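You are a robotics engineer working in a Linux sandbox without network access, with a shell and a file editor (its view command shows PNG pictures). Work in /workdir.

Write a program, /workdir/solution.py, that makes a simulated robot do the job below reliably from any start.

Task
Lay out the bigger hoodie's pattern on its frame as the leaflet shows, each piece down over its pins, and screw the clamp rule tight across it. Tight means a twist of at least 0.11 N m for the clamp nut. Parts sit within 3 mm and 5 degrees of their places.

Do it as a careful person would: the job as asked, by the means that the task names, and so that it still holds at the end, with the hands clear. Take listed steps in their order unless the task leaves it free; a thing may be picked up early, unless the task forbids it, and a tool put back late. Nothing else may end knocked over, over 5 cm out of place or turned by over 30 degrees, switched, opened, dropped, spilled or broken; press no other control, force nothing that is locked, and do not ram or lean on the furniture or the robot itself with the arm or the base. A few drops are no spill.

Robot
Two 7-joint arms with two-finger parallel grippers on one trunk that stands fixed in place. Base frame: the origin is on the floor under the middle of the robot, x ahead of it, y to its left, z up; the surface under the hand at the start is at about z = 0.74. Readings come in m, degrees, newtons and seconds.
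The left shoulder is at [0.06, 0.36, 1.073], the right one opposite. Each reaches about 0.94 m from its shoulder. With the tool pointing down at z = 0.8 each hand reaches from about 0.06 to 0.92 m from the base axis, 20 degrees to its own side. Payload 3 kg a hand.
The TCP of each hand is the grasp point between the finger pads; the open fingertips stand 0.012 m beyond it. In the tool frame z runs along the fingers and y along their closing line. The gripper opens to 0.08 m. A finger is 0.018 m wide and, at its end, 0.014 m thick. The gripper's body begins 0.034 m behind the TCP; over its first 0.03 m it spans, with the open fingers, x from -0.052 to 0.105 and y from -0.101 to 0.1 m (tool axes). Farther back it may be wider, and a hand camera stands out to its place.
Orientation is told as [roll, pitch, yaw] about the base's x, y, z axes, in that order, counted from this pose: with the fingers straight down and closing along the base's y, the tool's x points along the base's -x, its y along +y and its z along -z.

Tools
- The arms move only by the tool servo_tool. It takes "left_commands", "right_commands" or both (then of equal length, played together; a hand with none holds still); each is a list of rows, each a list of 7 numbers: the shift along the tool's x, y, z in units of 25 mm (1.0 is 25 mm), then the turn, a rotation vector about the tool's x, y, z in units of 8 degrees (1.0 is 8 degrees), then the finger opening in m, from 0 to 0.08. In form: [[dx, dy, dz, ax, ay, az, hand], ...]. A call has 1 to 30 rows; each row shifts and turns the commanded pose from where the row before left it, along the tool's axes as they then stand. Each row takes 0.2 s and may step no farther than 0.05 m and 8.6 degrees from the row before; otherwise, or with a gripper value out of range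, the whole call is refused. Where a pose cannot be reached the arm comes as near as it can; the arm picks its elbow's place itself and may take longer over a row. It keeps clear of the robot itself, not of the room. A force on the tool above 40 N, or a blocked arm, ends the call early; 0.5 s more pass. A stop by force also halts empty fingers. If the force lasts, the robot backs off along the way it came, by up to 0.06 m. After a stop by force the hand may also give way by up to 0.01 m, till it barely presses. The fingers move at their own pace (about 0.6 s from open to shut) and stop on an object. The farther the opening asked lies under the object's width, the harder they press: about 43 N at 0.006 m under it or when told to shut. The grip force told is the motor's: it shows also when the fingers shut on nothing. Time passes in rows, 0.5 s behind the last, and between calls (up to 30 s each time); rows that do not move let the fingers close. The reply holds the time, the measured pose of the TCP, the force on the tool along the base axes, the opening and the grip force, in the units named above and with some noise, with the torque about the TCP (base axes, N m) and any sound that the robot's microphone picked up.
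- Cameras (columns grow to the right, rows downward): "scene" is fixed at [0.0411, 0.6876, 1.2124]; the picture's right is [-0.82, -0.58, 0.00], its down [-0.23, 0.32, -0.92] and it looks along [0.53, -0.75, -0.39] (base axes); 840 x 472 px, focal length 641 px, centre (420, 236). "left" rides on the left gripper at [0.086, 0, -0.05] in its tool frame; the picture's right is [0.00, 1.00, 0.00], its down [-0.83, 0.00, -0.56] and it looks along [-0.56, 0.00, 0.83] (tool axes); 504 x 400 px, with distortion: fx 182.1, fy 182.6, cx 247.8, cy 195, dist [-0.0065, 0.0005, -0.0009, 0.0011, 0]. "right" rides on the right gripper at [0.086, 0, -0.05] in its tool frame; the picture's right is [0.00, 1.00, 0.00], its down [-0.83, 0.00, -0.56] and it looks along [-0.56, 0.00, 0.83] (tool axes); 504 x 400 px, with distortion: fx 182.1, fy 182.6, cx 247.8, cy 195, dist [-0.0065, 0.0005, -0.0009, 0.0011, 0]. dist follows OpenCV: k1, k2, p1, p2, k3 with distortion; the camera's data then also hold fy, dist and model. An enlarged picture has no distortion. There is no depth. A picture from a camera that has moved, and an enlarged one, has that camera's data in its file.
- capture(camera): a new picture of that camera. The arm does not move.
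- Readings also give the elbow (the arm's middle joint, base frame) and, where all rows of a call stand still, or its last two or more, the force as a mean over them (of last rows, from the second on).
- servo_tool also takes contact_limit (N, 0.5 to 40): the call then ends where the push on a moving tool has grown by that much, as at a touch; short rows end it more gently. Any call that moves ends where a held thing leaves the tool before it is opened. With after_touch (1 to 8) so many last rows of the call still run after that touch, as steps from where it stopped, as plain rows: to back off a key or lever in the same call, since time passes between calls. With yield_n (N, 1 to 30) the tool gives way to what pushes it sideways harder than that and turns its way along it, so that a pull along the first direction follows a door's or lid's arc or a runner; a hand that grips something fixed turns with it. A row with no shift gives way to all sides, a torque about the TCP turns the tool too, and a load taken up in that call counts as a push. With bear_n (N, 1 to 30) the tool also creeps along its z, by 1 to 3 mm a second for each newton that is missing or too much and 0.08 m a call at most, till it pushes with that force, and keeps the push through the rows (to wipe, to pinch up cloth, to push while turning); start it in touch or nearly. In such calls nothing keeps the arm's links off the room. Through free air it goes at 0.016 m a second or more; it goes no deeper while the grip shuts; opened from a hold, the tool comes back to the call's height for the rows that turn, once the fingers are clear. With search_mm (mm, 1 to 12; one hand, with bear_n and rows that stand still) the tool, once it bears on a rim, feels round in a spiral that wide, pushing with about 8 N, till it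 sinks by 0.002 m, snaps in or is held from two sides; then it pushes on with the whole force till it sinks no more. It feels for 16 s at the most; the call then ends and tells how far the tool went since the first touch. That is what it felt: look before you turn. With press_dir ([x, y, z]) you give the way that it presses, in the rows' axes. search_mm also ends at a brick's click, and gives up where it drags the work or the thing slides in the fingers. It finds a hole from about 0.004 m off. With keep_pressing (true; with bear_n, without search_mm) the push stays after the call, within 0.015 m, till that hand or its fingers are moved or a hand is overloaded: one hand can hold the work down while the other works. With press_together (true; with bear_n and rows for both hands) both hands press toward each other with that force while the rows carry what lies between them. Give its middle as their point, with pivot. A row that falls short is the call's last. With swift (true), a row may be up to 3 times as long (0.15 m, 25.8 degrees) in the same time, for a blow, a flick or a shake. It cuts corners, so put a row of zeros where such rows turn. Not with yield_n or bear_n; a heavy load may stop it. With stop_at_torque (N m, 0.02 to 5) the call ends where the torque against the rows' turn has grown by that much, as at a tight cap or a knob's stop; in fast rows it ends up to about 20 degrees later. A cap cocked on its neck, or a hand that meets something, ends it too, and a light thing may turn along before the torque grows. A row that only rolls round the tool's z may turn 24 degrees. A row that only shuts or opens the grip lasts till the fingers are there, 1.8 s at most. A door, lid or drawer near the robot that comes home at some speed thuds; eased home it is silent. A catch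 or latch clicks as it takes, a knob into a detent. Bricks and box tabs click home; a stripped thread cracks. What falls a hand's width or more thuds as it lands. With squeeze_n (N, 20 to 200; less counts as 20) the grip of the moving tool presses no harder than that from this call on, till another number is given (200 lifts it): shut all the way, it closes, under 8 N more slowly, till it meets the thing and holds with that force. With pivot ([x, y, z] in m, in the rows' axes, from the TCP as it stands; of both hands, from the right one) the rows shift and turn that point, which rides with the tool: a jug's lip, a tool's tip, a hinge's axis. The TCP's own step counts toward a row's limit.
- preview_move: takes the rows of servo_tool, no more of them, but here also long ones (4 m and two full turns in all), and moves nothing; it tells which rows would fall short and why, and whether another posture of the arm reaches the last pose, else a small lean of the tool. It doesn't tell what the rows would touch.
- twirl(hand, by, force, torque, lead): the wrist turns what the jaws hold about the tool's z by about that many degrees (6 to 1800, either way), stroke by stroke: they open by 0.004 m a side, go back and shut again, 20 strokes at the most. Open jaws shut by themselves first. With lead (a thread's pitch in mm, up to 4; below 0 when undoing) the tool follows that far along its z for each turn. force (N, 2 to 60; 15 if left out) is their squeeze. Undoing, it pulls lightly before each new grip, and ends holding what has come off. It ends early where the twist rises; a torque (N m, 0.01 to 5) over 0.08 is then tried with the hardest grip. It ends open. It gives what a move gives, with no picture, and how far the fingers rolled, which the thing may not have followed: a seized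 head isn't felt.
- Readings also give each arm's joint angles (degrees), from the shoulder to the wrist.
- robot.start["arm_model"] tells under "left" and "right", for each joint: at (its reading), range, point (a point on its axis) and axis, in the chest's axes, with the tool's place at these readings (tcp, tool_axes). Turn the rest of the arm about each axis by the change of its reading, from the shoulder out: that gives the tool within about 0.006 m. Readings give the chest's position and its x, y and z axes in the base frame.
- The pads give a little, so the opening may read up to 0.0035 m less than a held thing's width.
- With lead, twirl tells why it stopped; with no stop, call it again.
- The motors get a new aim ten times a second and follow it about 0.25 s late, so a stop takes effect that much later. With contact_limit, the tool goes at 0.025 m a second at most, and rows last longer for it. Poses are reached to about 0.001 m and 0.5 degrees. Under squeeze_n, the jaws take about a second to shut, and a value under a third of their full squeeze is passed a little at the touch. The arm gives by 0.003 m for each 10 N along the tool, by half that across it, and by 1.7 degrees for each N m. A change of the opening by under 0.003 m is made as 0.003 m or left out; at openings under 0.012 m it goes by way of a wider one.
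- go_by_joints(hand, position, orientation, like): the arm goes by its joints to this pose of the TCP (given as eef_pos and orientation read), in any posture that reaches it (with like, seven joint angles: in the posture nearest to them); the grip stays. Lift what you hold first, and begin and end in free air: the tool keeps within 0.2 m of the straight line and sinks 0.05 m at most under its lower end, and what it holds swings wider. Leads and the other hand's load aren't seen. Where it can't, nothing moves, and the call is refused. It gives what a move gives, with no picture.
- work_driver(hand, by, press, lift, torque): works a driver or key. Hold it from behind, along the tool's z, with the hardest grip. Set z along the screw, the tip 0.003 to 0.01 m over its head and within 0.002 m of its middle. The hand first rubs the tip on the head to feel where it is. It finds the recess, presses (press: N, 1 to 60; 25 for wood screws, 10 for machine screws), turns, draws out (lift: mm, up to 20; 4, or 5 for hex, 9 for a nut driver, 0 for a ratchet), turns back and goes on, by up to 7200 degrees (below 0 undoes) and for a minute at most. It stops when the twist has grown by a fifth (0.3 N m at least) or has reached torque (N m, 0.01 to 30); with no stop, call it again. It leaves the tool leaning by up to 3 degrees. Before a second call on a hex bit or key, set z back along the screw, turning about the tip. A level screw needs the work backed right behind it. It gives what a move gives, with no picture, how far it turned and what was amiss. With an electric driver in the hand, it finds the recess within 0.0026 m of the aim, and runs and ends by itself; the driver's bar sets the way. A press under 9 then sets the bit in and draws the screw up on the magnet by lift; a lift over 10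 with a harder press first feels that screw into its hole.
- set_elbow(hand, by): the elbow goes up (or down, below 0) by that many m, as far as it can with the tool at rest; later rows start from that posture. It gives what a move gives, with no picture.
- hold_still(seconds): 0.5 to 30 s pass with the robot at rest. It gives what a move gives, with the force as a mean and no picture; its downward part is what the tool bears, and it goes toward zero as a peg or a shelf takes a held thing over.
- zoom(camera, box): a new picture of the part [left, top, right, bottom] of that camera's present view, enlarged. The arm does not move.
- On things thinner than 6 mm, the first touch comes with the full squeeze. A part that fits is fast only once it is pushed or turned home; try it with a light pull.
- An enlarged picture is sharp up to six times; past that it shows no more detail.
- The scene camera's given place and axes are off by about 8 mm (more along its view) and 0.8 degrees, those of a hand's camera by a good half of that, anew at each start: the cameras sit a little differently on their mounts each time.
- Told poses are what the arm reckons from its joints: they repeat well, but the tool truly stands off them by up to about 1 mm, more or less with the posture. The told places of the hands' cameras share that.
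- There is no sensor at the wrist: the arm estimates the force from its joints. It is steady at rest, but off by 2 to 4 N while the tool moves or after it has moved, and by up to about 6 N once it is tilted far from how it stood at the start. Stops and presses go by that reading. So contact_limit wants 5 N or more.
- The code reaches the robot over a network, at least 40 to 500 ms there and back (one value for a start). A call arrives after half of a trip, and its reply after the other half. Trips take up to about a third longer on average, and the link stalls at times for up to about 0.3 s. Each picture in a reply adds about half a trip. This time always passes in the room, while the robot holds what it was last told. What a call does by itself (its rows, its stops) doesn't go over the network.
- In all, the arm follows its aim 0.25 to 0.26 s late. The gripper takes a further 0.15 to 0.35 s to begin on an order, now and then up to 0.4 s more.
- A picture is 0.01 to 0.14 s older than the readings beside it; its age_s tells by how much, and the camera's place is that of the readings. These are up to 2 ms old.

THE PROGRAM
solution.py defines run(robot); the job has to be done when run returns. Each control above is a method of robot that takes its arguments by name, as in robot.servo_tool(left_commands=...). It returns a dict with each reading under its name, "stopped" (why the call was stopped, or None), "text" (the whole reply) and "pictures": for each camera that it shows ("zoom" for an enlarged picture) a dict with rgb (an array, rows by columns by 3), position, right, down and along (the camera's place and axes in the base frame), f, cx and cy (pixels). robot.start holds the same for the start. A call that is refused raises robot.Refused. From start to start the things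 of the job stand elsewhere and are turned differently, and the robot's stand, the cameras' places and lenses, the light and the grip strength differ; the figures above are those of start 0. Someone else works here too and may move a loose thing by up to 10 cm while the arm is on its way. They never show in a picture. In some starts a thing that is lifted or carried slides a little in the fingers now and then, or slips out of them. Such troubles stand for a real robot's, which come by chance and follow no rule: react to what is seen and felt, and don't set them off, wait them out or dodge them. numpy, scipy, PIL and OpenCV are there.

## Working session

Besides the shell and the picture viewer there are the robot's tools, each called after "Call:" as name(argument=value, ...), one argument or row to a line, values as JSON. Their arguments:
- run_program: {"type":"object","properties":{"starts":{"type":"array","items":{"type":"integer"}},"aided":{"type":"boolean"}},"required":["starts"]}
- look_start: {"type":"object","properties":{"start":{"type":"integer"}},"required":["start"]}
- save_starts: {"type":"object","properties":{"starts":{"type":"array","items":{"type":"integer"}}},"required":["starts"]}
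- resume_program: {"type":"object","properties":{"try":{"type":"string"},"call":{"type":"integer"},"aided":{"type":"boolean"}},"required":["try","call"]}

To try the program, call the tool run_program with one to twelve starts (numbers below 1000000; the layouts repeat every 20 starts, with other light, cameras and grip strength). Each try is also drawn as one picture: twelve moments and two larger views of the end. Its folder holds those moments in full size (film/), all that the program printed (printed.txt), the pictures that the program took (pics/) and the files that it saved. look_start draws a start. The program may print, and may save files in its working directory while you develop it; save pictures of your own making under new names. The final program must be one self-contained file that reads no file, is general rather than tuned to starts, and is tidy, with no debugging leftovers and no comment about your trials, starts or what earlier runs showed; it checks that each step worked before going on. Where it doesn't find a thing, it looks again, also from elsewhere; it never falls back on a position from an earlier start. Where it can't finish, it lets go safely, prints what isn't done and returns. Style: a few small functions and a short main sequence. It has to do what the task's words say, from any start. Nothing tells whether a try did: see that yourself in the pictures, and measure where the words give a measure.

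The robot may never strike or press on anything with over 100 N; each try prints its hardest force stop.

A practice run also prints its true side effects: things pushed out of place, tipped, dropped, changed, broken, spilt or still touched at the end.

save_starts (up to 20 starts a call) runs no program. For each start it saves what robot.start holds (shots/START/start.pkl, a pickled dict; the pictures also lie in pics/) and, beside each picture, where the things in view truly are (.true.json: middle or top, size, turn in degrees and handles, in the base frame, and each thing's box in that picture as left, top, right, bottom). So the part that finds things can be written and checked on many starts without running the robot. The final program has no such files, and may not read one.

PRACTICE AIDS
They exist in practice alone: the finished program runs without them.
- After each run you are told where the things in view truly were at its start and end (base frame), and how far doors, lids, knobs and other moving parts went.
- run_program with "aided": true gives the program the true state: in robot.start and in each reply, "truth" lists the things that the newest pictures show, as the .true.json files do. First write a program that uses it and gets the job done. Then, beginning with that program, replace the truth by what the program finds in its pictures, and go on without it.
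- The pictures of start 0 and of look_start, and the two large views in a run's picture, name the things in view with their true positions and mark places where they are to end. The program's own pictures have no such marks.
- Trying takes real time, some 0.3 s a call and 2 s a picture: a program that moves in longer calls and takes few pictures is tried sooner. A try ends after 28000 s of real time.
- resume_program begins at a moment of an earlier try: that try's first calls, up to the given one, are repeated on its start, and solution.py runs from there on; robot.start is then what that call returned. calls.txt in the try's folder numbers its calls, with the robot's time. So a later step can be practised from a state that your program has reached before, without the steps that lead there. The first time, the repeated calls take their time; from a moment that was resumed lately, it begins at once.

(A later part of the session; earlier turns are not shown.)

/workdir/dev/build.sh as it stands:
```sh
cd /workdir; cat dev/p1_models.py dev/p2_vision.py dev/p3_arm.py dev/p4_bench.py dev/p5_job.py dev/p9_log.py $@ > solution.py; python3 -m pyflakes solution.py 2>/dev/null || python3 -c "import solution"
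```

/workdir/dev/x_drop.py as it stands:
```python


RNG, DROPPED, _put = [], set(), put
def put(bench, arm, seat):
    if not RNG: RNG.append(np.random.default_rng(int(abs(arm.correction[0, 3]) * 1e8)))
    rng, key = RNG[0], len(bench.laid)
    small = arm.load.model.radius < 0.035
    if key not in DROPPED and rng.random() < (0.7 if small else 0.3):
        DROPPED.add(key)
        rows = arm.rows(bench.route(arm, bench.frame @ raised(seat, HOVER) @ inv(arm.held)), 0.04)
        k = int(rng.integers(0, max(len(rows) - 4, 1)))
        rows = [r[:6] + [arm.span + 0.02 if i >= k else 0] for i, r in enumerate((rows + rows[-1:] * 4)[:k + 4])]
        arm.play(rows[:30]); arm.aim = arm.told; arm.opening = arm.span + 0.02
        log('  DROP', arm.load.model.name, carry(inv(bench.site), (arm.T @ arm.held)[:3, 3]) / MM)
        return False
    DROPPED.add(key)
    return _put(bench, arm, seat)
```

```bash
cd /workdir && cat dev/p4_bench.py dev/p9_log.py; cat dev/sum.py dev/last.py; nproc
```

```text
# ---------------------------------------------------------------- knowing where things are

# per sweep over the bench: the least clutter that is looked into, the credit asked of a match, the camera's shift and yaw
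SWEEPS = [(0.14, 0.86, (0, 0), 0), (0.13, 0.83, (-0.04, 0.03), 0), (0.09, 0.8, (0, -0.04), -35), (0.06, 0.76, (-0.05, 0), 35)]


@dataclass(eq=False)
class Part:
    model: Model
    T: np.ndarray                               # in the base frame; once laid, in the frame's axes

    def solids(self):
        return placed(self.T, self.model.solids)

    def explain(self, view):
        for shape in self.model.shapes:
            view.explain(carry(self.T, shape))


class Bench:
    """The two arms and what they have seen of the kit."""

    def __init__(self, robot):
        self.robot, self.arms = robot, [Arm(robot, side) for side in ("left", "right")]
        self.frame = None                       # the frame's pose as last seen
        self.site = None                        # level axes where the frame first stood
        self.leaflet = None
        self.ground, self.cloth, self.loose, self.laid = [], [], [], []

    def on_frame(self):
        return [Part(part.model, self.frame @ part.T) for part in self.laid]

    def parts(self, but=None):
        return [Part(FRAME, self.frame)] + self.on_frame() + [part for part in self.loose if part is not but]

    def solids(self, but=None):
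        return [solid for part in self.parts(but) for solid in part.solids()] + [self.leaflet]

    def obstacles(self, but=None):
        return self.solids(but) + placed(self.frame, POSTS) + self.ground

    def floor(self, point):
        """The height of the mat or the table below a point."""
        below = np.r_[point[:2], self.ground[0].points[:, 2].max() - MM]
        return max(solid.points[:, 2].max() for solid in self.ground if solid.distances(below).max() < 0)

    def route(self, arm, goal):
        """Up, back from the leaflet, across, and down again."""
        if self.site is None or within(arm.aim, goal, 15, 25):
            return [goal]
        top = max([self.frame[2, 3] + STUD] + [carry(part.T, part.model.points)[:, 2].max() for part in self.parts(arm.load)])
        above = [raised(T, max(top + 14 * MM - lowest(T, arm.points()), 0)) for T in (arm.aim, goal)]
        lane = [pose(-self.site[:3, 0] * max((inv(self.site) @ T)[0, 3], 0)) @ T for T in above]
        return [above[0], *lane, above[1], goal]

    def park(self, arm):
        if not (within(arm.aim, arm.rest, 20, 10) or arm.move(*self.route(arm, arm.rest))):
            arm.unwind()

    def reset(self, arm):
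        self.park(arm)
        arm.unwind()

    def make_room(self, arm):
        self.park(self.arms[arm is self.arms[0]])

    def travel(self, arm, goal):
        self.make_room(arm)
        if within(arm.aim, goal, 0.1, 0.1) or arm.move(*self.route(arm, goal)):
            return True
        if arm.load or arm.reply["stopped"]:
            return False
        self.reset(arm)
        return arm.move(*self.route(arm, goal))

    def station(self, arm, position, yaw=0):
        """Takes a hand to a place for a picture; near its shoulder it leans, so that the wrist stays farther out."""
        self.travel(arm, min((self.site @ pose(position, (0, lean, yaw)) @ DOWN for lean in (0, 15, 30)), key=arm.strain))

    def overlook(self, spot, shift=(0, 0), yaw=0):
        """Takes the nearer hand to where its camera looks down on a spot; gives that arm."""
        u, v, _ = carry(inv(self.site), spot)
        arm = self.arms[int(v < 0)]
        above = np.clip(round(u / 0.15) * 0.15 + 0.03, -0.12, 0.06), (0.3 if abs(v) > 0.13 else 0.1) * arm.sign
        self.station(arm, (*np.add(above, shift), 0.23), yaw * arm.sign)
        return arm

    def peer(self, arm, view, spot, radius):
        """A closer picture of a spot, from the other side than an earlier one."""
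        u, v, z = carry(inv(self.site), spot)
        side = 1 if carry(inv(self.site), view.T[:3, 3])[1] < v else -1
        self.station(arm, (min(u + 0.02, 0.13), v + 0.06 * side, z + 0.13))
        return arm.look(spot, radius, [self.leaflet])

    def track_frame(self, arm, held=()):
        """Measures the frame anew, as it lies loose on the mat; tells whether it is about where it was."""
        view = arm.look(self.frame[:3, 3], 0.16, [solid for part in self.on_frame() for solid in part.solids()] + list(held))
        level = pose(self.frame[:3, 3], (0, 0, yaw_of(self.frame)))
        guesses = [self.frame] + [fit(BARE_BOARD, level, [view], (3, 3, 3, 0.03, 0.03, 0.5), reach)[0] for reach in (6, 14)]
        T, quality = best_fit(FRAME, guesses, [view], (3, 1.5), [3])
        log('  frame', 1.0, quality, untwist(inv(self.frame) @ T) * UNITS)
        if quality > 0.55:
            self.frame = T
        return quality > 0.55

    def find_frame(self, arm):
        """Looks for the frame from high up."""
        for x, y in [(0.42, 0.1), (0.32, 0), (0.5, 0.2), (0.5, -0.1)]:
            self.travel(arm, pose((x, y * arm.sign, 1.05)) @ DOWN)
            middle = np.array([x + 0.15, 0, TABLE_Z + MAT + BOARD])
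            turns = [pose(angles=(0, 0, yaw)) for yaw in range(-44, 45, 2)]
            _, self.frame = search(FRAME, arm.look(middle, 0.33), middle, 0.24, turns, 3 * MM)[0]
            if self.track_frame(arm):
                return
        raise Stuck("the frame is not to be seen")

    def calibrate(self, arm):
        """Finds how the camera sits on its hand, from five pictures of the bare frame."""
        self.find_frame(arm)
        self.set_site()
        views = []
        for position, angles in [((-0.02, 0, 0.13), (0, 0, 0)), ((0, 0, 0.13), (0, 0, -80)), ((0, 0, 0.13), (0, 0, 50)),
                                 ((-0.06, 0, 0.11), (0, -25, 0)), ((-0.03, 0.08, 0.12), (-30, 0, 0))]:
            mirror = np.array([1, arm.sign, 1])
            self.travel(arm, self.site @ pose(position * mirror, angles * mirror * arm.sign) @ DOWN)
            views.append(arm.look(self.frame[:3, 3], 0.15))
        told = views[0].T
        _, guess = search(FRAME, views[0], self.frame[:3, 3], 0.02, [pose(angles=(0, 0, yaw_of(self.frame)))])[0]
        frame, _ = fit(FRAME, guess, views[:1], (15, 3), 8)
        frame, _ = fit(FRAME, frame, views, (15, 3), 10, (5, 1))
        self.frame, quality = fit(FRAME, frame, views, (15, 3), 3, (5, 1))
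        log('calibrated', quality, self.frame[:3, 3] / MM, untwist(inv(told) @ views[0].T) * UNITS)
        if quality > 0.6:
            arm.correction = arm.correction @ inv(told) @ views[0].T
        return quality > 0.6

    def set_site(self):
        self.site = pose(self.frame[:3, 3], (0, 0, yaw_of(self.frame)))
        self.leaflet, = placed(self.site, [LEAFLET])

    def map_ground(self):
        """Outlines the green mat, whose edge is a step, and the red cloth that lies beside it."""
        top, views = carry(self.site, np.array([0, 0, -BOARD])), []
        for u, v in [(0.15, -0.35), (-0.15, -0.35), (-0.15, 0.35), (0.15, 0.35)]:
            spot = carry(self.site, np.array([u, v, -BOARD]))
            views.append(self.overlook(spot).look(spot, 0.4, [self.leaflet]))
            for solid in views[-1].blockers:
                views[-1].explain(solid.points, inside=True)
        table = top[2] - MAT
        mat = patch(views, top, lambda r, g, b: (g - r > 0.2) & (g > b))
        cloth = patch(views, top - (0, 0, MAT), lambda r, g, b: (r - g > 0.4) & (r + b - 2 * g > 0.35))
        self.ground = [prism(rectangle(2000, 2000), table - 0.1, table)]
        if mat is not None:
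            self.ground.append(prism(cv2.boxPoints(cv2.minAreaRect(mat.astype(np.float32))), table - 0.1, top[2]))
        if cloth is not None:
            self.cloth = [Solid(np.vstack([layer(cloth, table), layer((cloth + cloth.mean(0)) / 2, table + 0.06)]))]
        log('ground', [carry(inv(self.site), s.points).min(0) / MM for s in self.ground[1:] + self.cloth], [carry(inv(self.site), s.points).max(0) / MM for s in self.ground[1:] + self.cloth])

    def survey(self):
        heights = []
        for arm in self.arms:
            if not any(self.calibrate(arm) for _ in range(3)):
                raise Stuck(f"the {arm.side} camera could not be calibrated")
            heights.append(self.frame[2, 3])
        # A camera's height on its hand is what the pictures tell least well, so the two hands meet halfway.
        for arm, height in zip(self.arms, heights):
            arm.correction = inv(arm.mount) @ raised(arm.mount @ arm.correction, height - np.mean(heights))
        self.frame = raised(self.frame, np.mean(heights) - heights[-1])
        self.set_site()
        self.map_ground()
        self.find([model for model, _ in STEPS])

    def look_for_new(self, arm, spot, radius):
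        """A picture in which all that is known is left out of searches."""
        view = arm.look(spot, radius, [self.leaflet])
        for solid in view.blockers + self.cloth:
            view.explain(solid.points, inside=True)
        for part in self.parts():
            part.explain(view)
        return view

    def fits_in(self, part):
        """Whether a part could lie as it seems to: on something and not inside anything."""
        things, ground, support = (gaps(part.solids(), solids).min() for solids in (self.solids(), self.ground, self.obstacles() + self.cloth))
        return things > -4.5 * MM and ground > -7 * MM and support < 8 * MM

    def identify(self, arm, view, place, models, askew, demand):
        """Which of the models lies at a place, and how, as checked in a second picture; None if none does."""
        on_pins = view.slid(pose(place), self.frame[2, 3] + PIN - place[2])[:3, 3]
        if (np.abs(carry(inv(self.frame), on_pins)) < FRAME.points.max(0) + (0, 0, PIN + MM)).all():
            place = on_pins
        model, poses = likeliest(models, view, place, askew)
        if not poses:
            log('  junk', carry(inv(self.site), place) / MM)
            return None
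        guesses = [[view.slid(T, place[2] - lowest(T, model.points) + rise * MM) for rise in (-12, -4, 4, 12, 20)] for T in poses]
        views = [self.peer(arm, view, guesses[0][1][:3, 3], model.radius + 0.02), view]
        poses = [best_fit(model, either_way_up(model, heights), views, (8, 15), (4, 10) if askew else [4])[0] for heights in guesses]
        poses += [fit(model, T @ pose(angles=(0, 0, 180)), views, (8, 15), 4)[0] for T in poses if model.symmetry == 360]
        parts = [Part(model, T) for T in poses]
        merit, part = max(((credit(model, part.T, views), part) for part in parts if self.fits_in(part)), key=first, default=(0, parts[0]))
        log('  seen', model.name, len(poses), float(merit), (inv(self.site) @ part.T)[:3, 3] / MM, tilt_of(part.T))
        return part if merit > demand else None

    def find(self, wanted, near=None):
        """Looks over the bench, tile by tile, then from other sides and less strictly, until the wanted parts are known."""
        tiles = [carry(self.site, np.array([u, v * side, -BOARD - MAT / 2])) for side in (1, -1) for u in (-0.15, 0, 0.15)[::-side]
                 for v in (0.06, 0.2, 0.34, 0.48)]
        if near is not None:
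            tiles = [np.r_[near[:2], tiles[0][2]]] + sorted(tiles, key=lambda tile: np.linalg.norm(tile - near))
        for least, demand, shift, yaw in SWEEPS:
            for tile in tiles:
                arm = self.overlook(tile, shift, yaw)
                view, junk = self.look_for_new(arm, tile, 0.125), []
                while places := [p for p in clutter(view, tile, 0.085, least) if all(np.linalg.norm(p - q) > 0.02 for q in junk)]:
                    part = self.identify(arm, view, places[0], set(wanted), False, max(demand, 0.86))
                    if not part and (any(shift) or len(wanted) < 4):
                        radius = max(0.09, *(model.radius + 0.03 for model in wanted))
                        other = self.look_for_new(self.overlook(tile, shift, yaw), places[0], radius)
                        part = self.identify(arm, other, places[0], set(wanted), True, demand)
                    if not part:
                        junk.append(places[0])
                        continue
                    self.loose.append(part)
                    part.explain(view)
                    wanted.remove(part.model)
                    if not wanted:
                        return
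        raise Stuck("not to be seen: " + ", ".join(model.name for model in wanted))

    def find_again(self, part, around=0.0):
        """Forgets where a part and those around it were, and looks for them anew."""
        near = [other for other in self.loose if np.linalg.norm((other.T - part.T)[:2, 3]) <= around]
        self.loose = [other for other in self.loose if other not in near]
        self.find([other.model for other in near], part.T[:3, 3])

    def track(self, arm, part, earlier=None):
        """Measures a part that should be about where it was; gives the picture, or None if it is not there."""
        model, turn = part.model, pose(-part.T[:3, 3]) @ part.T
        view = arm.look(part.T[:3, 3], model.radius + 0.025, self.solids(but=part) + placed(self.frame, POSTS))
        _, guess = search(model, view, np.r_[part.T[:2, 3], lowest(part.T, model.points)], 0.012,
                          [pose(angles=(0, 0, yaw)) @ turn for yaw in range(-6, 7, 2)])[0]
        T, quality = best_fit(model, either_way_up(model, [part.T, guess]), [view], (4, 6))
        log('  track', quality, untwist(inv(part.T) @ T) * UNITS)
        if quality < 0.55:
            return None
        if earlier and view.shows(T, part.T, 2.5, 8):
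            T, _ = fit(model, part.T, [view, earlier], (4, 6))
            log('  both ', _, untwist(inv(part.T) @ T) * UNITS)
        part.T = T @ pose(angles=(0, 0, yaw_of(inv(T) @ part.T))) if model is CLAMP_NUT else T
        return view


import pickle
UNITS = np.repeat([1000, 180 / np.pi], 3)
KINDS = [FRAME] + list(dict.fromkeys(m for m, _ in STEPS)) + [BARE_BOARD]
RECORD, COUNT, CALLS, STATES = [], [0], [0], {}
def arm_time(bench): return max(a.reply['time_s'] for a in bench.arms)
def log(*items):
    def show(v):
        if isinstance(v, (float, np.floating)): return f'{v:.2f}'
        if isinstance(v, np.ndarray): return '[' + ' '.join(f'{x:.1f}' for x in v.ravel()) + ']'
        if isinstance(v, list): return '(' + ' '.join(show(x) for x in v) + ')'
        return str(v)[:110]
    with open('log.txt', 'a') as f: f.write(f'{COUNT[0] - 1} ' + ' '.join(show(v) for v in items) + '\n')
def checkpoint(bench, name):
    parts = lambda ps: [(KINDS.index(p.model), p.T) for p in ps]
    STATES[CALLS[0]] = dict(frame=bench.frame, site=bench.site, ground=[s.points for s in bench.ground], cloth=[s.points for s in bench.cloth], loose=parts(bench.loose), laid=parts(bench.laid),
        arms=[dict(aim=a.aim, opening=a.opening, correction=a.correction, lens=a.lens, mount=a.mount, held=a.held, posture=a.posture, bias=a.bias, range=a.range, span=a.span, load=bench.loose.index(a.load) if a.load else None) for a in bench.arms])
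    log('CHECKPOINT', name, 'call', CALLS[0])
def restore(robot, S):
    bench = Bench.__new__(Bench); bench.robot = robot; bench.frame = S['site']; bench.set_site(); bench.frame = S['frame']
    bench.ground, bench.cloth = ([Solid(p) for p in S[k]] for k in ('ground', 'cloth'))
    bench.loose, bench.laid = ([Part(KINDS[k], T) for k, T in S[key]] for key in ('loose', 'laid'))
    robot.start.setdefault('pictures', {}); robot.start['arm_model'] = {s: dict(point=[[0.06, y, 0]]) for s, y in (('left', .36), ('right', -.36))}
    for side in ('left', 'right'):
        robot.start['pictures'][side] = dict(rgb=np.zeros((400, 504, 3), np.uint8), f=182, cx=250, cy=200, position=[0, 0, 0], right=[1, 0, 0], down=[0, 1, 0], along=[0, 0, 1])
    fresh = robot.hold_still(seconds=0.5)
    robot.start.update({k: v for k, v in fresh.items() if k != 'pictures'})
    bench.arms = [Arm(robot, side) for side in ('left', 'right')]
    for a, d in zip(bench.arms, S['arms']):
        a.__dict__.update(d); a.load = None if d['load'] is None else bench.loose[d['load']]
    return bench
class Counting:
    def __init__(self, robot): self.r = robot; self.start = robot.start; self.Refused = robot.Refused
    def __getattr__(self, name):
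        f = getattr(self.r, name)
        def g(*a, **k):
            CALLS[0] += 1
            r = f(*a, **k)
            s = str(r.get('stopped'))
            if s != 'None' and name != 'twirl' and 'sank' not in s: log('  STOP', CALLS[0], s[15:125], s[125:200], *[np.array(r[q + '_ft_force']) for q in ('left', 'right') if q + '_ft_force' in r])
            return r
        return g
_look, _fit, _run = Arm.look, fit, run
def look_(self, *a, **k):
    v = _look(self, *a, **k); v.number = COUNT[0]; COUNT[0] += 1
    v.extra = dict(tool=self.T, width=self.width, side=self.side, joints=self.reply[self.side + '_joint angles'], time=self.reply['time_s'], call=CALLS[0],
        blockers=[b.points.astype(np.float32) for b in v.blockers])
    return v
Arm.look = look_
def fit(model, guess, views, *a, **k):
    T, q = _fit(model, guess, views, *a, **k)
    for v in views:
        RECORD.append(dict(n=v.number, camT=v.T, f=v.f, middle=v.middle, kind=KINDS.index(model), guess=guess, T=T, q=q, args=a, ns=[w.number for w in views], **v.extra))
    return T, q
def run(robot, main=None):
    try: (main or _run)(Counting(robot))
    except SystemExit: pass
    finally:
        pickle.dump(RECORD, open('fits.pkl', 'wb')); pickle.dump(STATES, open('states.pkl', 'wb'))
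import sys,glob,re,os
def summary(run, tail=4):
    L=open(run+'/log.txt').read().splitlines()
    heads=[i for i,l in enumerate(L) if re.match(r'-?\d+ (hood|neck|centre|front|yoke|hem|side|cuff|sleeve|clamp)',l)]+[len(L)]
    cps=[l for l in L if 'CHECKPOINT' in l]
    print('==',os.path.basename(run),open(run+'/printed.txt').read().strip()[-150:],'| attempts',len(heads)-1,'| survey',cps[0] if cps else None,'| last',cps[-1] if cps else None)
    for a,b in zip(heads,heads[1:]):
        seg=L[a:b]
        if any('CHECKPOINT' in l for l in seg): continue
        # up to the first sign of trouble
        keep=[l for l in seg if not ('  frame' in l and float(l.split()[2])>0.65 and float(l.split()[3])>0.4) and '  junk' not in l]
        k=next((i for i,l in enumerate(keep) if i>1 and ('  plan' in l or '  seen' in l)),len(keep))
        print(seg[0], '|', keep[1][keep[1].index('plan'):][:60] if len(keep)>1 and 'plan' in keep[1] else '')
        for l in keep[max(2,k-tail):k]: print('     ',re.sub(r'\s+',' ',l)[:105])
for a in sys.argv[1].split(','):
    for run in sorted(glob.glob(f'/workdir/runs/{a}*')): summary(run,int(sys.argv[2]) if len(sys.argv)>2 else 2)
import sys,re
run=sys.argv[1]; n=int(sys.argv[2]); L=open(f'/workdir/runs/{run}/log.txt').read().splitlines()
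i=max(k for k,l in enumerate(L) if 'CHECKPOINT' in l)
out=[l for l in L[i:] if not re.search('junk|  frame|STOP|both|unwound|miss',l)]
for l in out[:n]: print(re.sub(r'\s+',' ',re.sub(r' \((-?[\d.]+ ){6}.*','',l))[:105])
2
```

```bash
cd /workdir && sh dev/build.sh dev/x_drop.py && tail -5 solution.py
```

```text
        arm.play(rows[:30]); arm.aim = arm.told; arm.opening = arm.span + 0.02
        log('  DROP', arm.load.model.name, carry(inv(bench.site), (arm.T @ arm.held)[:3, 3]) / MM)
        return False
    DROPPED.add(key)
    return _put(bench, arm, seat)
```

Call:
run_program(
  starts=[27,28,29,30,31,32],
)

```text
start 27: the program ran to its end; ended at 1002 s after 620 calls; force stops 0; side effects: none; picture: runs/027_start27/film.png
truly, at the start (base frame, m): front piece middle [0.45, 0.315, 0.76], turned -86.0 degrees; front piece middle [0.63, -0.205, 0.76], turned -93.0 degrees; yoke piece middle [0.66, -0.29, 0.76], turned -78.0 degrees; yoke piece middle [0.57, 0.225, 0.76], turned -98.0 degrees; side panel middle [0.585, 0.44, 0.751], turned 22.0 degrees; side panel middle [0.664, -0.403, 0.751], turned 39.0 degrees; sleeve piece middle [0.46, -0.205, 0.76], turned -87.0 degrees; sleeve piece middle [0.58, 0.315, 0.76], turned -94.0 degrees; cuff piece middle [0.75, 0.352, 0.76], turned 129.0 degrees; cuff piece middle [0.535, -0.29, 0.76], turned -104.0 degrees; hood half middle [0.641, 0.215, 0.76], turned -147.0 degrees; hood half middle [0.545, -0.215, 0.76], turned -110.0 degrees; centre strip middle [0.45, -0.262, 0.76], turned -90.0 degrees; neck insert middle [0.597, -0.29, 0.76], turned -65.0 degrees; hood gusset middle [0.46, 0.2, 0.76], turned -85.0 degrees; hem band middle [0.426, -0.052, 0.76], turned -90.0 degrees
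truly, at the end (base frame, m): front piece middle [0.531, -0.025, 0.774], turned -90.0 degrees; front piece middle [0.532, 0.046, 0.774], turned -90.0 degrees; yoke piece middle [0.66, -0.29, 0.76], turned -78.0 degrees; yoke piece middle [0.57, 0.225, 0.76], turned -98.0 degrees; side panel middle [0.585, 0.44, 0.751], turned 22.0 degrees; side panel middle [0.664, -0.403, 0.751], turned 39.0 degrees; sleeve piece middle [0.46, -0.205, 0.76], turned -87.0 degrees; sleeve piece middle [0.58, 0.315, 0.76], turned -94.0 degrees; cuff piece middle [0.75, 0.352, 0.76], turned 129.0 degrees; cuff piece middle [0.535, -0.29, 0.76], turned -104.0 degrees; hood half middle [0.611, 0.203, 0.758], turned -133.0 degrees; hood half middle [0.651, 0.042, 0.774], turned -90.0 degrees; centre strip middle [0.532, 0.01, 0.774], turned -90.0 degrees; neck insert middle [0.601, 0.011, 0.774], turned -91.0 degrees; hood gusset middle [0.65, 0.01, 0.774], turned -90.0 degrees; hem band middle [0.426, -0.052, 0.76], turned -90.0 degrees
Stopped: the hood half is not laid. Not done: lay the hood half, lay the yoke, lay the yoke, lay the hem band, lay the side panel, lay the side panel, lay the cuff, lay the cuff, lay the sleeve, lay the sleeve, lay the clamp rule, lay the clamp nut, lay the clamp nut, screw the clamp rule tight.

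start 28: the program ran to its end; ended at 2762 s after 1993 calls; force stops 0; side effects: none; picture: runs/027_start28/film.png
truly, at the start (base frame, m): front piece middle [0.35, 0.265, 0.76], turned -86.0 degrees; front piece middle [0.53, -0.255, 0.76], turned -93.0 degrees; yoke piece middle [0.56, -0.34, 0.76], turned -78.0 degrees; yoke piece middle [0.426, 0.153, 0.76], turned -5.0 degrees; side panel middle [0.493, 0.374, 0.751], turned -73.0 degrees; side panel middle [0.402, -0.418, 0.757], turned 129.0 degrees; sleeve piece middle [0.36, -0.255, 0.76], turned -87.0 degrees; sleeve piece middle [0.48, 0.265, 0.76], turned -94.0 degrees; cuff piece middle [0.612, 0.298, 0.76], turned -24.0 degrees; cuff piece middle [0.435, -0.34, 0.76], turned -104.0 degrees; hood half middle [0.555, 0.185, 0.76], turned -75.0 degrees; hood half middle [0.445, -0.265, 0.76], turned -110.0 degrees; centre strip middle [0.35, -0.312, 0.76], turned -90.0 degrees; neck insert middle [0.497, -0.34, 0.76], turned -65.0 degrees; hood gusset middle [0.315, 0.184, 0.76], turned 154.0 degrees; hem band middle [0.326, -0.102, 0.76], turned -90.0 degrees
truly, at the end (base frame, m): front piece middle [0.432, -0.075, 0.774], turned -90.0 degrees; front piece middle [0.432, -0.004, 0.774], turned -90.0 degrees; yoke piece middle [0.501, -0.076, 0.774], turned -91.0 degrees; yoke piece middle [0.501, -0.004, 0.774], turned -89.0 degrees; side panel middle [0.432, 0.031, 0.774], turned -90.0 degrees; side panel middle [0.432, -0.111, 0.774], turned -90.0 degrees; sleeve piece middle [0.456, -0.144, 0.774], turned -90.0 degrees; sleeve piece middle [0.456, 0.065, 0.774], turned -91.0 degrees; cuff piece middle [0.395, 0.065, 0.774], turned -90.0 degrees; cuff piece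 middle [0.395, -0.145, 0.774], turned 90.0 degrees; hood half middle [0.55, -0.071, 0.774], turned -91.0 degrees; hood half middle [0.551, -0.009, 0.774], turned -90.0 degrees; centre strip middle [0.432, -0.04, 0.774], turned -90.0 degrees; neck insert middle [0.502, -0.04, 0.774], turned -90.0 degrees; hood gusset middle [0.55, -0.04, 0.774], turned -90.0 degrees; hem band middle [0.375, -0.04, 0.774], turned -90.0 degrees
Stopped: the clamp nut is not laid. Not done: lay the clamp nut, screw the clamp rule tight.

start 29: the program ran to its end; ended at 1893 s after 1351 calls; force stops 0; side effects: none; picture: runs/027_start29/film.png
truly, at the start (base frame, m): front piece middle [0.5, 0.265, 0.76], turned -86.0 degrees; front piece middle [0.68, -0.255, 0.76], turned -93.0 degrees; yoke piece middle [0.71, -0.34, 0.76], turned -78.0 degrees; yoke piece middle [0.62, 0.175, 0.76], turned -98.0 degrees; side panel middle [0.51, 0.195, 0.76], turned -93.0 degrees; side panel middle [0.463, -0.385, 0.76], turned 7.0 degrees; sleeve piece middle [0.51, -0.255, 0.76], turned -87.0 degrees; sleeve piece middle [0.63, 0.265, 0.76], turned -94.0 degrees; cuff piece middle [0.776, 0.341, 0.749], turned 168.0 degrees; cuff piece middle [0.585, -0.34, 0.76], turned -104.0 degrees; hood half middle [0.705, 0.185, 0.76], turned -75.0 degrees; hood half middle [0.595, -0.265, 0.76], turned -110.0 degrees; centre strip middle [0.5, -0.312, 0.76], turned -90.0 degrees; neck insert middle [0.647, -0.34, 0.76], turned -65.0 degrees; hood gusset middle [0.51, 0.15, 0.76], turned -85.0 degrees; hem band middle [0.476, -0.102, 0.76], turned -90.0 degrees
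truly, at the end (base frame, m): front piece middle [0.582, -0.076, 0.774], turned -90.0 degrees; front piece middle [0.582, -0.004, 0.774], turned -90.0 degrees; yoke piece middle [0.651, -0.075, 0.774], turned -90.0 degrees; yoke piece middle [0.651, -0.004, 0.774], turned -89.0 degrees; side panel middle [0.581, 0.031, 0.774], turned -90.0 degrees; side panel middle [0.582, -0.111, 0.774], turned -90.0 degrees; sleeve piece middle [0.606, -0.144, 0.774], turned -90.0 degrees; sleeve piece middle [0.606, 0.064, 0.774], turned -90.0 degrees; cuff piece middle [0.545, 0.065, 0.774], turned 90.0 degrees; cuff piece middle [0.544, -0.145, 0.774], turned -90.0 degrees; hood half middle [0.7, -0.07, 0.774], turned -90.0 degrees; hood half middle [0.7, -0.008, 0.774], turned -90.0 degrees; centre strip middle [0.581, -0.039, 0.774], turned -90.0 degrees; neck insert middle [0.651, -0.04, 0.774], turned -90.0 degrees; hood gusset middle [0.7, -0.039, 0.774], turned -90.0 degrees; hem band middle [0.524, -0.04, 0.774], turned -90.0 degrees
Done: the pattern is laid out and the clamp rule is screwed tight.

start 30: the program ran to its end; ended at 1884 s after 1029 calls; force stops 0; side effects: none; picture: runs/027_start30/film.png
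truly, at the start (base frame, m): front piece middle [0.5, 0.215, 0.76], turned -86.0 degrees; front piece middle [0.68, -0.305, 0.76], turned -93.0 degrees; yoke piece middle [0.71, -0.39, 0.76], turned -78.0 degrees; yoke piece middle [0.62, 0.125, 0.76], turned -98.0 degrees; side panel middle [0.635, 0.356, 0.751], turned -96.0 degrees; side panel middle [0.548, -0.484, 0.756], turned -164.0 degrees; sleeve piece middle [0.51, -0.305, 0.76], turned -87.0 degrees; sleeve piece middle [0.63, 0.215, 0.76], turned -94.0 degrees; cuff piece middle [0.674, 0.283, 0.751], turned 163.0 degrees; cuff piece middle [0.585, -0.39, 0.76], turned -104.0 degrees; hood half middle [0.705, 0.135, 0.76], turned -75.0 degrees; hood half middle [0.595, -0.315, 0.76], turned -110.0 degrees; centre strip middle [0.5, -0.362, 0.76], turned -90.0 degrees; neck insert middle [0.647, -0.39, 0.76], turned -65.0 degrees; hood gusset middle [0.51, 0.1, 0.76], turned -85.0 degrees; hem band middle [0.476, -0.152, 0.76], turned -90.0 degrees
truly, at the end (base frame, m): front piece middle [0.577, -0.128, 0.774], turned -91.0 degrees; front piece middle [0.578, -0.057, 0.774], turned -90.0 degrees; yoke piece middle [0.646, -0.128, 0.774], turned -90.0 degrees; yoke piece middle [0.647, -0.057, 0.774], turned -90.0 degrees; side panel middle [0.578, -0.021, 0.774], turned -90.0 degrees; side panel middle [0.577, -0.164, 0.774], turned -90.0 degrees; sleeve piece middle [0.601, -0.197, 0.774], turned -90.0 degrees; sleeve piece middle [0.602, 0.012, 0.774], turned -90.0 degrees; cuff piece middle [0.541, 0.013, 0.774], turned -90.0 degrees; cuff piece middle [0.539, -0.198, 0.774], turned -90.0 degrees; hood half middle [0.695, -0.124, 0.774], turned -90.0 degrees; hood half middle [0.696,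 -0.062, 0.774], turned -90.0 degrees; centre strip middle [0.577, -0.093, 0.774], turned -91.0 degrees; neck insert middle [0.647, -0.093, 0.774], turned -91.0 degrees; hood gusset middle [0.696, -0.093, 0.774], turned -90.0 degrees; hem band middle [0.52, -0.092, 0.774], turned -91.0 degrees
Done: the pattern is laid out and the clamp rule is screwed tight.

start 31: the program ran to its end; ended at 1560 s after 991 calls; force stops 0; side effects: none; picture: runs/027_start31/film.png
truly, at the start (base frame, m): front piece middle [0.45, 0.315, 0.76], turned -86.0 degrees; front piece middle [0.63, -0.205, 0.76], turned -93.0 degrees; yoke piece middle [0.66, -0.29, 0.76], turned -78.0 degrees; yoke piece middle [0.57, 0.225, 0.76], turned -98.0 degrees; side panel middle [0.46, 0.245, 0.76], turned -93.0 degrees; side panel middle [0.666, -0.4, 0.751], turned -46.0 degrees; sleeve piece middle [0.46, -0.205, 0.76], turned -87.0 degrees; sleeve piece middle [0.58, 0.315, 0.76], turned -94.0 degrees; cuff piece middle [0.719, 0.412, 0.751], turned -114.0 degrees; cuff piece middle [0.535, -0.29, 0.76], turned -104.0 degrees; hood half middle [0.655, 0.235, 0.76], turned -75.0 degrees; hood half middle [0.545, -0.215, 0.76], turned -110.0 degrees; centre strip middle [0.45, -0.262, 0.76], turned -90.0 degrees; neck insert middle [0.597, -0.29, 0.76], turned -65.0 degrees; hood gusset middle [0.46, 0.2, 0.76], turned -85.0 degrees; hem band middle [0.426, -0.052, 0.76], turned -90.0 degrees
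truly, at the end (base frame, m): front piece middle [0.529, -0.027, 0.774], turned -90.0 degrees; front piece middle [0.529, 0.045, 0.774], turned -90.0 degrees; yoke piece middle [0.598, -0.027, 0.774], turned -90.0 degrees; yoke piece middle [0.598, 0.044, 0.774], turned -89.0 degrees; side panel middle [0.529, 0.08, 0.774], turned -90.0 degrees; side panel middle [0.529, -0.063, 0.774], turned -90.0 degrees; sleeve piece middle [0.553, -0.096, 0.774], turned -90.0 degrees; sleeve piece middle [0.553, 0.113, 0.774], turned -90.0 degrees; cuff piece middle [0.492, 0.114, 0.774], turned 90.0 degrees; cuff piece middle [0.491, -0.096, 0.774], turned -90.0 degrees; hood half middle [0.647, -0.023, 0.774], turned -90.0 degrees; hood half middle [0.647, 0.04, 0.774], turned -90.0 degrees; centre strip middle [0.529, 0.009, 0.774], turned -90.0 degrees; neck insert middle [0.598, 0.009, 0.774], turned -90.0 degrees; hood gusset middle [0.647, 0.009, 0.774], turned -90.0 degrees; hem band middle [0.472, 0.009, 0.774], turned -90.0 degrees
Done: the pattern is laid out and the clamp rule is screwed tight.

start 32: the program ran to its end; ended at 2076 s after 1299 calls; force stops 0; side effects: none; picture: runs/027_start32/film.png
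truly, at the start (base frame, m): front piece middle [0.55, 0.315, 0.76], turned -86.0 degrees; front piece middle [0.73, -0.205, 0.76], turned -93.0 degrees; yoke piece middle [0.76, -0.29, 0.76], turned -78.0 degrees; yoke piece middle [0.67, 0.225, 0.76], turned -98.0 degrees; side panel middle [0.784, 0.364, 0.76], turned 173.0 degrees; side panel middle [0.513, -0.367, 0.756], turned -120.0 degrees; sleeve piece middle [0.56, -0.205, 0.76], turned -87.0 degrees; sleeve piece middle [0.68, 0.315, 0.76], turned -94.0 degrees; cuff piece middle [0.637, 0.432, 0.751], turned 96.0 degrees; cuff piece middle [0.635, -0.29, 0.76], turned -104.0 degrees; hood half middle [0.755, 0.235, 0.76], turned -75.0 degrees; hood half middle [0.645, -0.215, 0.76], turned -110.0 degrees; centre strip middle [0.55, -0.262, 0.76], turned -90.0 degrees; neck insert middle [0.697, -0.29, 0.76], turned -65.0 degrees; hood gusset middle [0.537, 0.239, 0.76], turned -61.0 degrees; hem band middle [0.526, -0.052, 0.76], turned -90.0 degrees
truly, at the end (base frame, m): front piece middle [0.632, -0.025, 0.774], turned -90.0 degrees; front piece middle [0.631, 0.046, 0.774], turned -90.0 degrees; yoke piece middle [0.701, -0.025, 0.774], turned -90.0 degrees; yoke piece middle [0.701, 0.046, 0.774], turned -90.0 degrees; side panel middle [0.632, 0.082, 0.774], turned -90.0 degrees; side panel middle [0.631, -0.061, 0.774], turned -90.0 degrees; sleeve piece middle [0.655, -0.094, 0.774], turned -90.0 degrees; sleeve piece middle [0.655, 0.115, 0.774], turned -90.0 degrees; cuff piece middle [0.594, 0.115, 0.774], turned 90.0 degrees; cuff piece middle [0.594, -0.095, 0.774], turned -90.0 degrees; hood half middle [0.75, -0.021, 0.774], turned -90.0 degrees; hood half middle [0.75, 0.042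, 0.774], turned -89.0 degrees; centre strip middle [0.631, 0.011, 0.774], turned -90.0 degrees; neck insert middle [0.701, 0.011, 0.774], turned -90.0 degrees; hood gusset middle [0.75, 0.011, 0.774], turned -90.0 degrees; hem band middle [0.574, 0.011, 0.774], turned -90.0 degrees
Stopped: the frame is not to be seen. Not done: lay the clamp nut, lay the clamp nut, screw the clamp rule tight.
```

```bash
cd /workdir && sh dev/build.sh && for s in 27 28 29 30 31 32; do echo "== $s drops: $(grep -c DROP runs/027_start$s/log.txt)"; done; python3 dev/last.py 027_start27 70
```

```text
== 27 drops: 4
== 28 drops: 15
== 29 drops: 14
== 30 drops: 5
== 31 drops: 8
== 32 drops: 12
150 CHECKPOINT 6 call 418
150 hood half 615.80
150 plan 1.20 left ([-0.1 -0.0 -16.8] [0.0 -0.0 39.9])
151 track 0.99 [-0.0 -0.6 -0.0 0.2 0.0 0.0]
152 track 0.96 [0.1 0.4 0.2 -0.0 -0.4 -0.1]
152 width 11.30 44.70
152 DROP hood half [-0.8 120.8 38.0]
153 track 0.11 [0.1 -10.4 -4.0 -3.1 1.0 -8.5]
157 seen hood half 2 1.19 [35.1 194.8 6.6] 139.42
157 hood half 647.10
160 seen yoke 2 1.15 [1.1 215.3 -14.2] 0.18
162 seen hood half 2 1.19 [35.2 194.6 6.9] 138.36
162 hood half 680.90
165 seen yoke 2 1.17 [0.7 215.0 -13.4] 0.42
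167 seen hood half 2 1.20 [35.3 194.8 6.9] 138.52
167 hood half 708.70
170 seen yoke 2 1.18 [0.7 215.0 -13.6] 0.17
172 seen hood half 2 1.20 [35.1 194.6 7.6] 137.95
172 hood half 735.50
175 seen yoke 2 1.17 [0.8 215.2 -14.0] 0.06
177 seen hood half 2 1.20 [35.0 194.7 7.3] 138.15
177 hood half 762.00
180 seen yoke 2 1.18 [0.8 215.0 -13.8] 0.10
182 seen hood half 2 1.20 [35.2 194.7 7.3] 138.20
182 hood half 789.20
185 seen yoke 2 1.17 [0.9 215.1 -14.0] 0.06
187 seen hood half 2 1.19 [35.2 194.7 7.6] 138.13
187 hood half 816.00
190 seen yoke 2 1.18 [0.8 215.1 -13.8] 0.07
192 seen hood half 2 1.19 [34.9 194.6 7.7] 138.00
192 hood half 842.30
195 seen yoke 2 1.16 [0.8 215.0 -13.7] 0.20
197 seen hood half 2 1.20 [35.0 194.7 7.4] 138.24
197 hood half 869.10
200 seen yoke 2 1.18 [0.6 214.8 -13.6] 0.23
202 seen hood half 2 1.20 [35.2 194.6 7.3] 138.12
202 hood half 895.50
205 seen yoke 2 1.18 [1.1 215.1 -13.8] 0.12
207 seen hood half 2 1.19 [35.2 194.9 7.1] 138.61
207 hood half 922.40
210 seen yoke 2 1.14 [1.1 215.0 -14.0] 0.02
212 seen hood half 2 1.19 [35.1 194.7 7.2] 138.42
212 hood half 949.20
215 seen yoke 2 1.15 [0.9 215.0 -13.6] 0.26
217 seen hood half 2 1.20 [34.9 194.8 7.4] 138.26
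217 hood half 975.40
220 seen yoke 2 1.18 [0.8 215.2 -13.9] 0.06
222 seen hood half 2 1.19 [35.2 194.6 7.3] 138.20
```

```bash
cd /workdir && python3 dev/last.py 027_start32 40; cat dev/off.py | head -60
```

```text
416 CHECKPOINT 17 call 1181
416 clamp nut 1895.10
416 plan 2.47 left ([-3.8 47.3 -181.2] [-0.0 0.2 20.0])
417 track 0.98 [-0.0 0.2 -0.6 3.5 0.8 0.7]
418 track 0.94 [-0.0 0.0 -0.1 0.5 -0.2 0.7]
418 width 23.00 38.80
418 DROP clamp nut [-18.0 147.6 52.3]
419 track 0.22 [4.7 4.5 10.9 -176.0 3.7 10.4]
422 seen clamp nut 1 0.91 [-60.0 193.2 -16.9] 1.11
422 clamp nut 1941.50
422 plan 1.16 left ([0.1 1.1 40.9] [-0.1 -0.0 30.2])
423 track 0.78 [0.3 -0.2 0.3 0.2 -0.3 -0.0]
424 track 0.88 [0.2 0.2 17.0 -179.8 0.4 -1.0]
425 track 0.73 [-0.3 0.3 -0.2 0.0 -0.5 -0.4]
426 clamp nut 1955.80
426 plan 10.11 left ([-0.6 -29.8 -48.8])
427 track 0.92 [-1.5 -3.9 -0.7 0.6 -0.2 -2.4]
428 track 0.72 [-2.0 -4.5 -0.7 3.0 1.0 -2.0]
428 width 22.10 39.40
428 plan 0.89 left ([-1.0 52.5 89.5])
428 move failed left True [4.6 1.0 -4.9 -0.3 0.1 0.2]
429 track 0.81 [4.7 5.5 -0.8 6.9 -3.8 3.3]
432 seen clamp nut 1 0.00 [-149.1 314.4 -20.6] 14.25
434 seen clamp nut 1 1.14 [-152.4 322.5 -2.0] 90.14
434 clamp nut 2012.90
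434 plan 1.86 right ([0.6 -30.1 89.8])
435 track 0.86 [1.0 0.4 0.5 0.4 -0.1 1.1]
436 track 1.00 [0.2 -0.3 -0.1 -1.5 -0.4 0.6]
436 width 22.40 38.80
436 plan 1.14 right ([0.0 49.2 180.0])
436 move failed right False [42.6 -32.3 -20.9 -22.4 -37.3 39.3]
436 move failed right False [-0.6 0.2 34.3 -0.0 -0.1 0.1]
437 track 0.16 [0.3 -11.8 26.4 -174.0 4.3 17.2]
437 move failed right False [-87.9 702.9 229.3 11.7 4.9 -135.1]
437 move failed right False [-39.4 0.1 225.9 0.0 -0.0 -0.0]
437 move failed left False [281.0 309.3 -58.1 -0.0 0.1 0.1]
437 move failed left False [280.8 310.2 -58.0 0.0 -0.0 0.1]
438 move failed right False [-87.9 383.0 229.3 11.7 4.9 -135.1]
438 move failed right False [-87.9 703.0 229.3 11.7 4.9 -135.1]
438 move failed right False [-39.4 0.1 225.9 0.0 -0.0 -0.0]
import sys,pickle,time,json,glob
import numpy as np
np.set_printoptions(precision=2,suppress=True,linewidth=170)
exec(open('/workdir/dev/p1_models.py').read()+open('/workdir/dev/p2_vision.py').read())
def mk(d,corr=np.eye(4)):
    T=d['camT']
    v=View(dict(position=T[:3,3],right=T[:3,0],down=T[:3,1],along=T[:3,2],f=d['f'],cx=d['middle'][0]+.5,cy=d['middle'][1]+.5,rgb=d['rgb']),corr,placed(d['T'],hand_solids(d.get('width',0.08)))); v.d=d
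    return v
def draw(view,items,scale=1):
    im=cv2.resize(view.rgb[...,::-1],None,fx=scale,fy=scale,interpolation=cv2.INTER_CUBIC)
    for m,T in items:
        P,n,k=outlines(m,T,view.T[:3,3],view.project,5); P=carry(T,P); P=P[~hidden(view.T[:3,3],P,view.blockers)]
        for u in view.project(P):
            if np.abs(u).max()<3000: cv2.circle(im,tuple(int(v) for v in np.round(((u+.5)*scale-.5)*16)),10,(0,0,255),-1,cv2.LINE_AA,4)
    return im
def sheet(ims,cols,path,size=(504,396)):
    ims=[cv2.resize(i,size,interpolation=cv2.INTER_AREA) for i in ims]; ims+=[ims[0]*0]*(-len(ims)%cols)
    cv2.imwrite(path,np.vstack([np.hstack(ims[i:i+cols]) for i in range(0,len(ims),cols)]))
def ang(T): return Rotation.from_matrix(T[:3,:3]).as_euler('xyz',degrees=True)
def truth(s):
    T={}
    for c in ['scene','left','right']:
        for t in json.load(open(f'/workdir/shots/{s%20}/pics/000_{c}.true.json'))['things']: T[(t['name'],tuple(t['centre']))]=t
    return list(T.values())
KINDS=[FRAME]+list(dict.fromkeys(m for m,_ in STEPS))+[BARE_BOARD]
def load(run):
    run=sorted(glob.glob(f'/workdir/runs/{run}*'))[0]
    R=pickle.load(open(run+'/fits.pkl','rb')); P=sorted([p for p in glob.glob(run+'/pics/*_zoom.png') if '/000_' not in p],key=lambda p:int(p.split('/')[-1].split('_')[0]))
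    first=sorted(glob.glob(run+'/pics/*.png'),key=lambda p:int(p.split('/')[-1].split('_')[0]))[0]
    if P and P[0]==first and not first.split('/')[-1].startswith('000_'): P=P[1:]
    for r in R: r['path']=P[r['n']]
    return R
def vw(r):
    T=r['camT']
    return View(dict(position=T[:3,3],right=T[:3,0],down=T[:3,1],along=T[:3,2],f=r['f'],cx=r['middle'][0]+.5,cy=r['middle'][1]+.5,rgb=cv2.imread(r['path'])[...,::-1]),np.eye(4),[Solid(p.astype(float)) for p in r['blockers']])
def show(run,ns,cols=2,scale=1.6):
    R=load(run); ims=[]
    for n in ns:
        rs=[r for r in R if r['n']==n]
        ims.append(draw(vw(rs[-1]),[(KINDS[rs[-1]['kind']],rs[-1]['T'])],scale))
    sheet(ims,cols,'/workdir/tmp/a.png',ims[0].shape[1::-1])
from scipy.optimize import least_squares
def geofit(make,geo,pairs,reaches=(8,6,4,3,2.5,2.5),prior=0.3,free=(1,1,1,1,1,1)):
    """pairs: lists of (view, T) per object instance. make(geo)->Model"""
    geo=np.array(geo,float); g0=geo.copy(); per=np.zeros((len(pairs),6)); free=np.array(free)
    for reach in reaches:
        m=make(geo); rows=[]
        for i,vs in enumerate(pairs):
            for v,T0 in vs:
                T=T0@twist(per[i]); eye=v.T[:3,3]
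                P,n,k=outlines(m,T,eye,v.project,3); px=v.project(carry(T,P)); keep=v.covers(px)&~hidden(eye,carry(T,P),v.blockers)
                tw=P*(1,1,-1)+(0,0,m.face); keep&=(k!=1)|(np.abs(((v.project(carry(T,tw))-px)*n).sum(1))>2*reach+1)
                if keep.sum()<10: continue
                P,n,k,px=P[keep],n[keep],k[keep],px[keep]; d,c=nearest_edges(v,px,n,reach)
                # barycentric carry: nearest two shape vertices
                J=[]
                idx=[]
                for p,kk in zip(P,k):
                    S=m.shapes[kk]; h=cv2.convexHull(v.project(carry(T,S)).astype(np.float32),returnPoints=False)[:,0]; a,b=S[h],S[np.roll(h,-1)]
                    t=np.clip(((p-a)*(b-a)).sum(1)/(((b-a)**2).sum(1)+1e-15),0,1); j=np.linalg.norm(a+(b-a)*t[:,None]-p,axis=1).argmin(); off=sum(len(s) for s in m.shapes[:kk]); idx.append((off+h[j],off+np.roll(h,-1)[j],t[j]))
```

```bash
cd /workdir && grep -n "" runs/027_start32/log.txt | awk -F: '$1>0' | sed -n '/434 clamp nut/,$p' | cut -c1-230 | head -36
```

```text
572:434 clamp nut 2012.90
573:434   plan 1.86 right ([0.6 -30.1 89.8])
574:435   track 0.86 [1.0 0.4 0.5 0.4 -0.1 1.1]
575:436   track 1.00 [0.2 -0.3 -0.1 -1.5 -0.4 0.6]
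576:436   both  0.92 [-0.0 -0.0 0.0 -0.2 0.4 0.2]
577:436   width 22.40 38.80
578:436   plan 1.14 right ([0.0 49.2 180.0])
579:436 move failed right False [42.6 -32.3 -20.9 -22.4 -37.3 39.3] (51.70 67.10 11.10 49.40 -21.70 67.50 -70.30)
580:436 move failed right False [-0.6 0.2 34.3 -0.0 -0.1 0.1] (51.70 67.00 11.10 49.30 -21.60 67.70 -70.30)
581:437   track 0.16 [0.3 -11.8 26.4 -174.0 4.3 17.2]
582:437 move failed right False [-87.9 702.9 229.3 11.7 4.9 -135.1] (51.70 67.00 11.10 49.30 -21.60 67.70 -70.30)
583:437 move failed right False [-39.4 0.1 225.9 0.0 -0.0 -0.0] (51.70 67.00 11.10 49.30 -21.60 67.70 -70.30)
584:437   unwound right (51.70 67.00 11.10 49.30 -21.60 67.70 -70.30) [508.3 283.3 820.8]
585:437 move failed left False [281.0 309.3 -58.1 -0.0 0.1 0.1] (-21.70 -32.10 11.90 152.50 7.30 59.30 -15.40)
586:437   unwound left (-18.30 -31.70 8.50 152.50 5.20 59.10 -13.80) [419.8 420.1 1050.4]
587:437 move failed left False [280.8 310.2 -58.0 0.0 -0.0 0.1] (-18.40 -31.70 8.50 152.50 5.20 59.10 -13.80)
588:438   frame 1.00 0.12 [0.1 0.0 -0.2 0.1 0.0 -0.5]
589:438 move failed right False [-87.9 383.0 229.3 11.7 4.9 -135.1] (51.70 67.00 11.10 49.30 -21.60 67.70 -70.30)
590:438 move failed right False [-87.9 703.0 229.3 11.7 4.9 -135.1] (51.70 67.00 11.10 49.30 -21.60 67.70 -70.30)
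591:438 move failed right False [-39.4 0.1 225.9 0.0 -0.0 -0.0] (51.70 67.00 11.10 49.30 -21.60 67.70 -70.30)
592:438   unwound right (51.70 67.00 11.10 49.30 -21.60 67.70 -70.30) [508.3 283.4 820.8]
593:438 move failed right False [-39.4 0.1 225.9 0.0 -0.0 -0.0] (51.70 67.00 11.10 49.30 -21.60 67.70 -70.30)
594:438   unwound right (51.70 67.00 11.10 49.30 -21.60 67.70 -70.30) [508.3 283.4 820.8]
595:438 move failed right False [-87.9 383.0 229.3 11.7 4.9 -135.1] (51.70 67.00 11.10 49.30 -21.60 67.70 -70.30)
596:440   frame 1.00 0.11 [-0.2 -0.5 -1.0 0.2 -0.0 0.3]
597:440 move failed right False [-187.9 283.0 229.5 11.7 4.9 -135.1] (51.70 67.00 11.10 49.30 -21.60 67.70 -70.30)
598:440 move failed right False [-87.9 703.0 229.5 11.7 4.9 -135.1] (51.70 67.00 11.10 49.30 -21.60 67.70 -70.30)
599:440 move failed right False [-39.5 0.2 226.1 0.0 -0.0 -0.0] (51.70 67.00 11.10 49.30 -21.60 67.70 -70.30)
600:440   unwound right (51.70 67.00 11.10 49.30 -21.60 67.70 -70.30) [508.3 283.4 820.8]
601:440 move failed right False [-39.5 0.2 226.1 0.0 -0.0 -0.0] (51.70 67.00 11.10 49.30 -21.60 67.70 -70.30)
602:440   unwound right (51.70 67.00 11.10 49.30 -21.60 67.70 -70.30) [508.3 283.4 820.8]
603:440 move failed right False [-187.9 283.0 229.5 11.7 4.9 -135.1] (51.70 67.00 11.10 49.30 -21.60 67.70 -70.30)
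604:442   frame 1.00 0.08 [0.0 0.0 0.2 0.3 0.1 1.0]
605:442 move failed right False [-7.9 482.9 229.5 11.7 4.9 -135.1] (51.70 67.00 11.10 49.30 -21.60 67.70 -70.30)
606:442 move failed right False [-87.9 702.9 229.5 11.7 4.9 -135.1] (51.70 67.00 11.10 49.30 -21.60 67.70 -70.30)
607:442 move failed right False [-39.4 0.2 226.1 0.0 -0.0 -0.0] (51.70 67.00 11.10 49.30 -21.60 67.70 -70.30)
```

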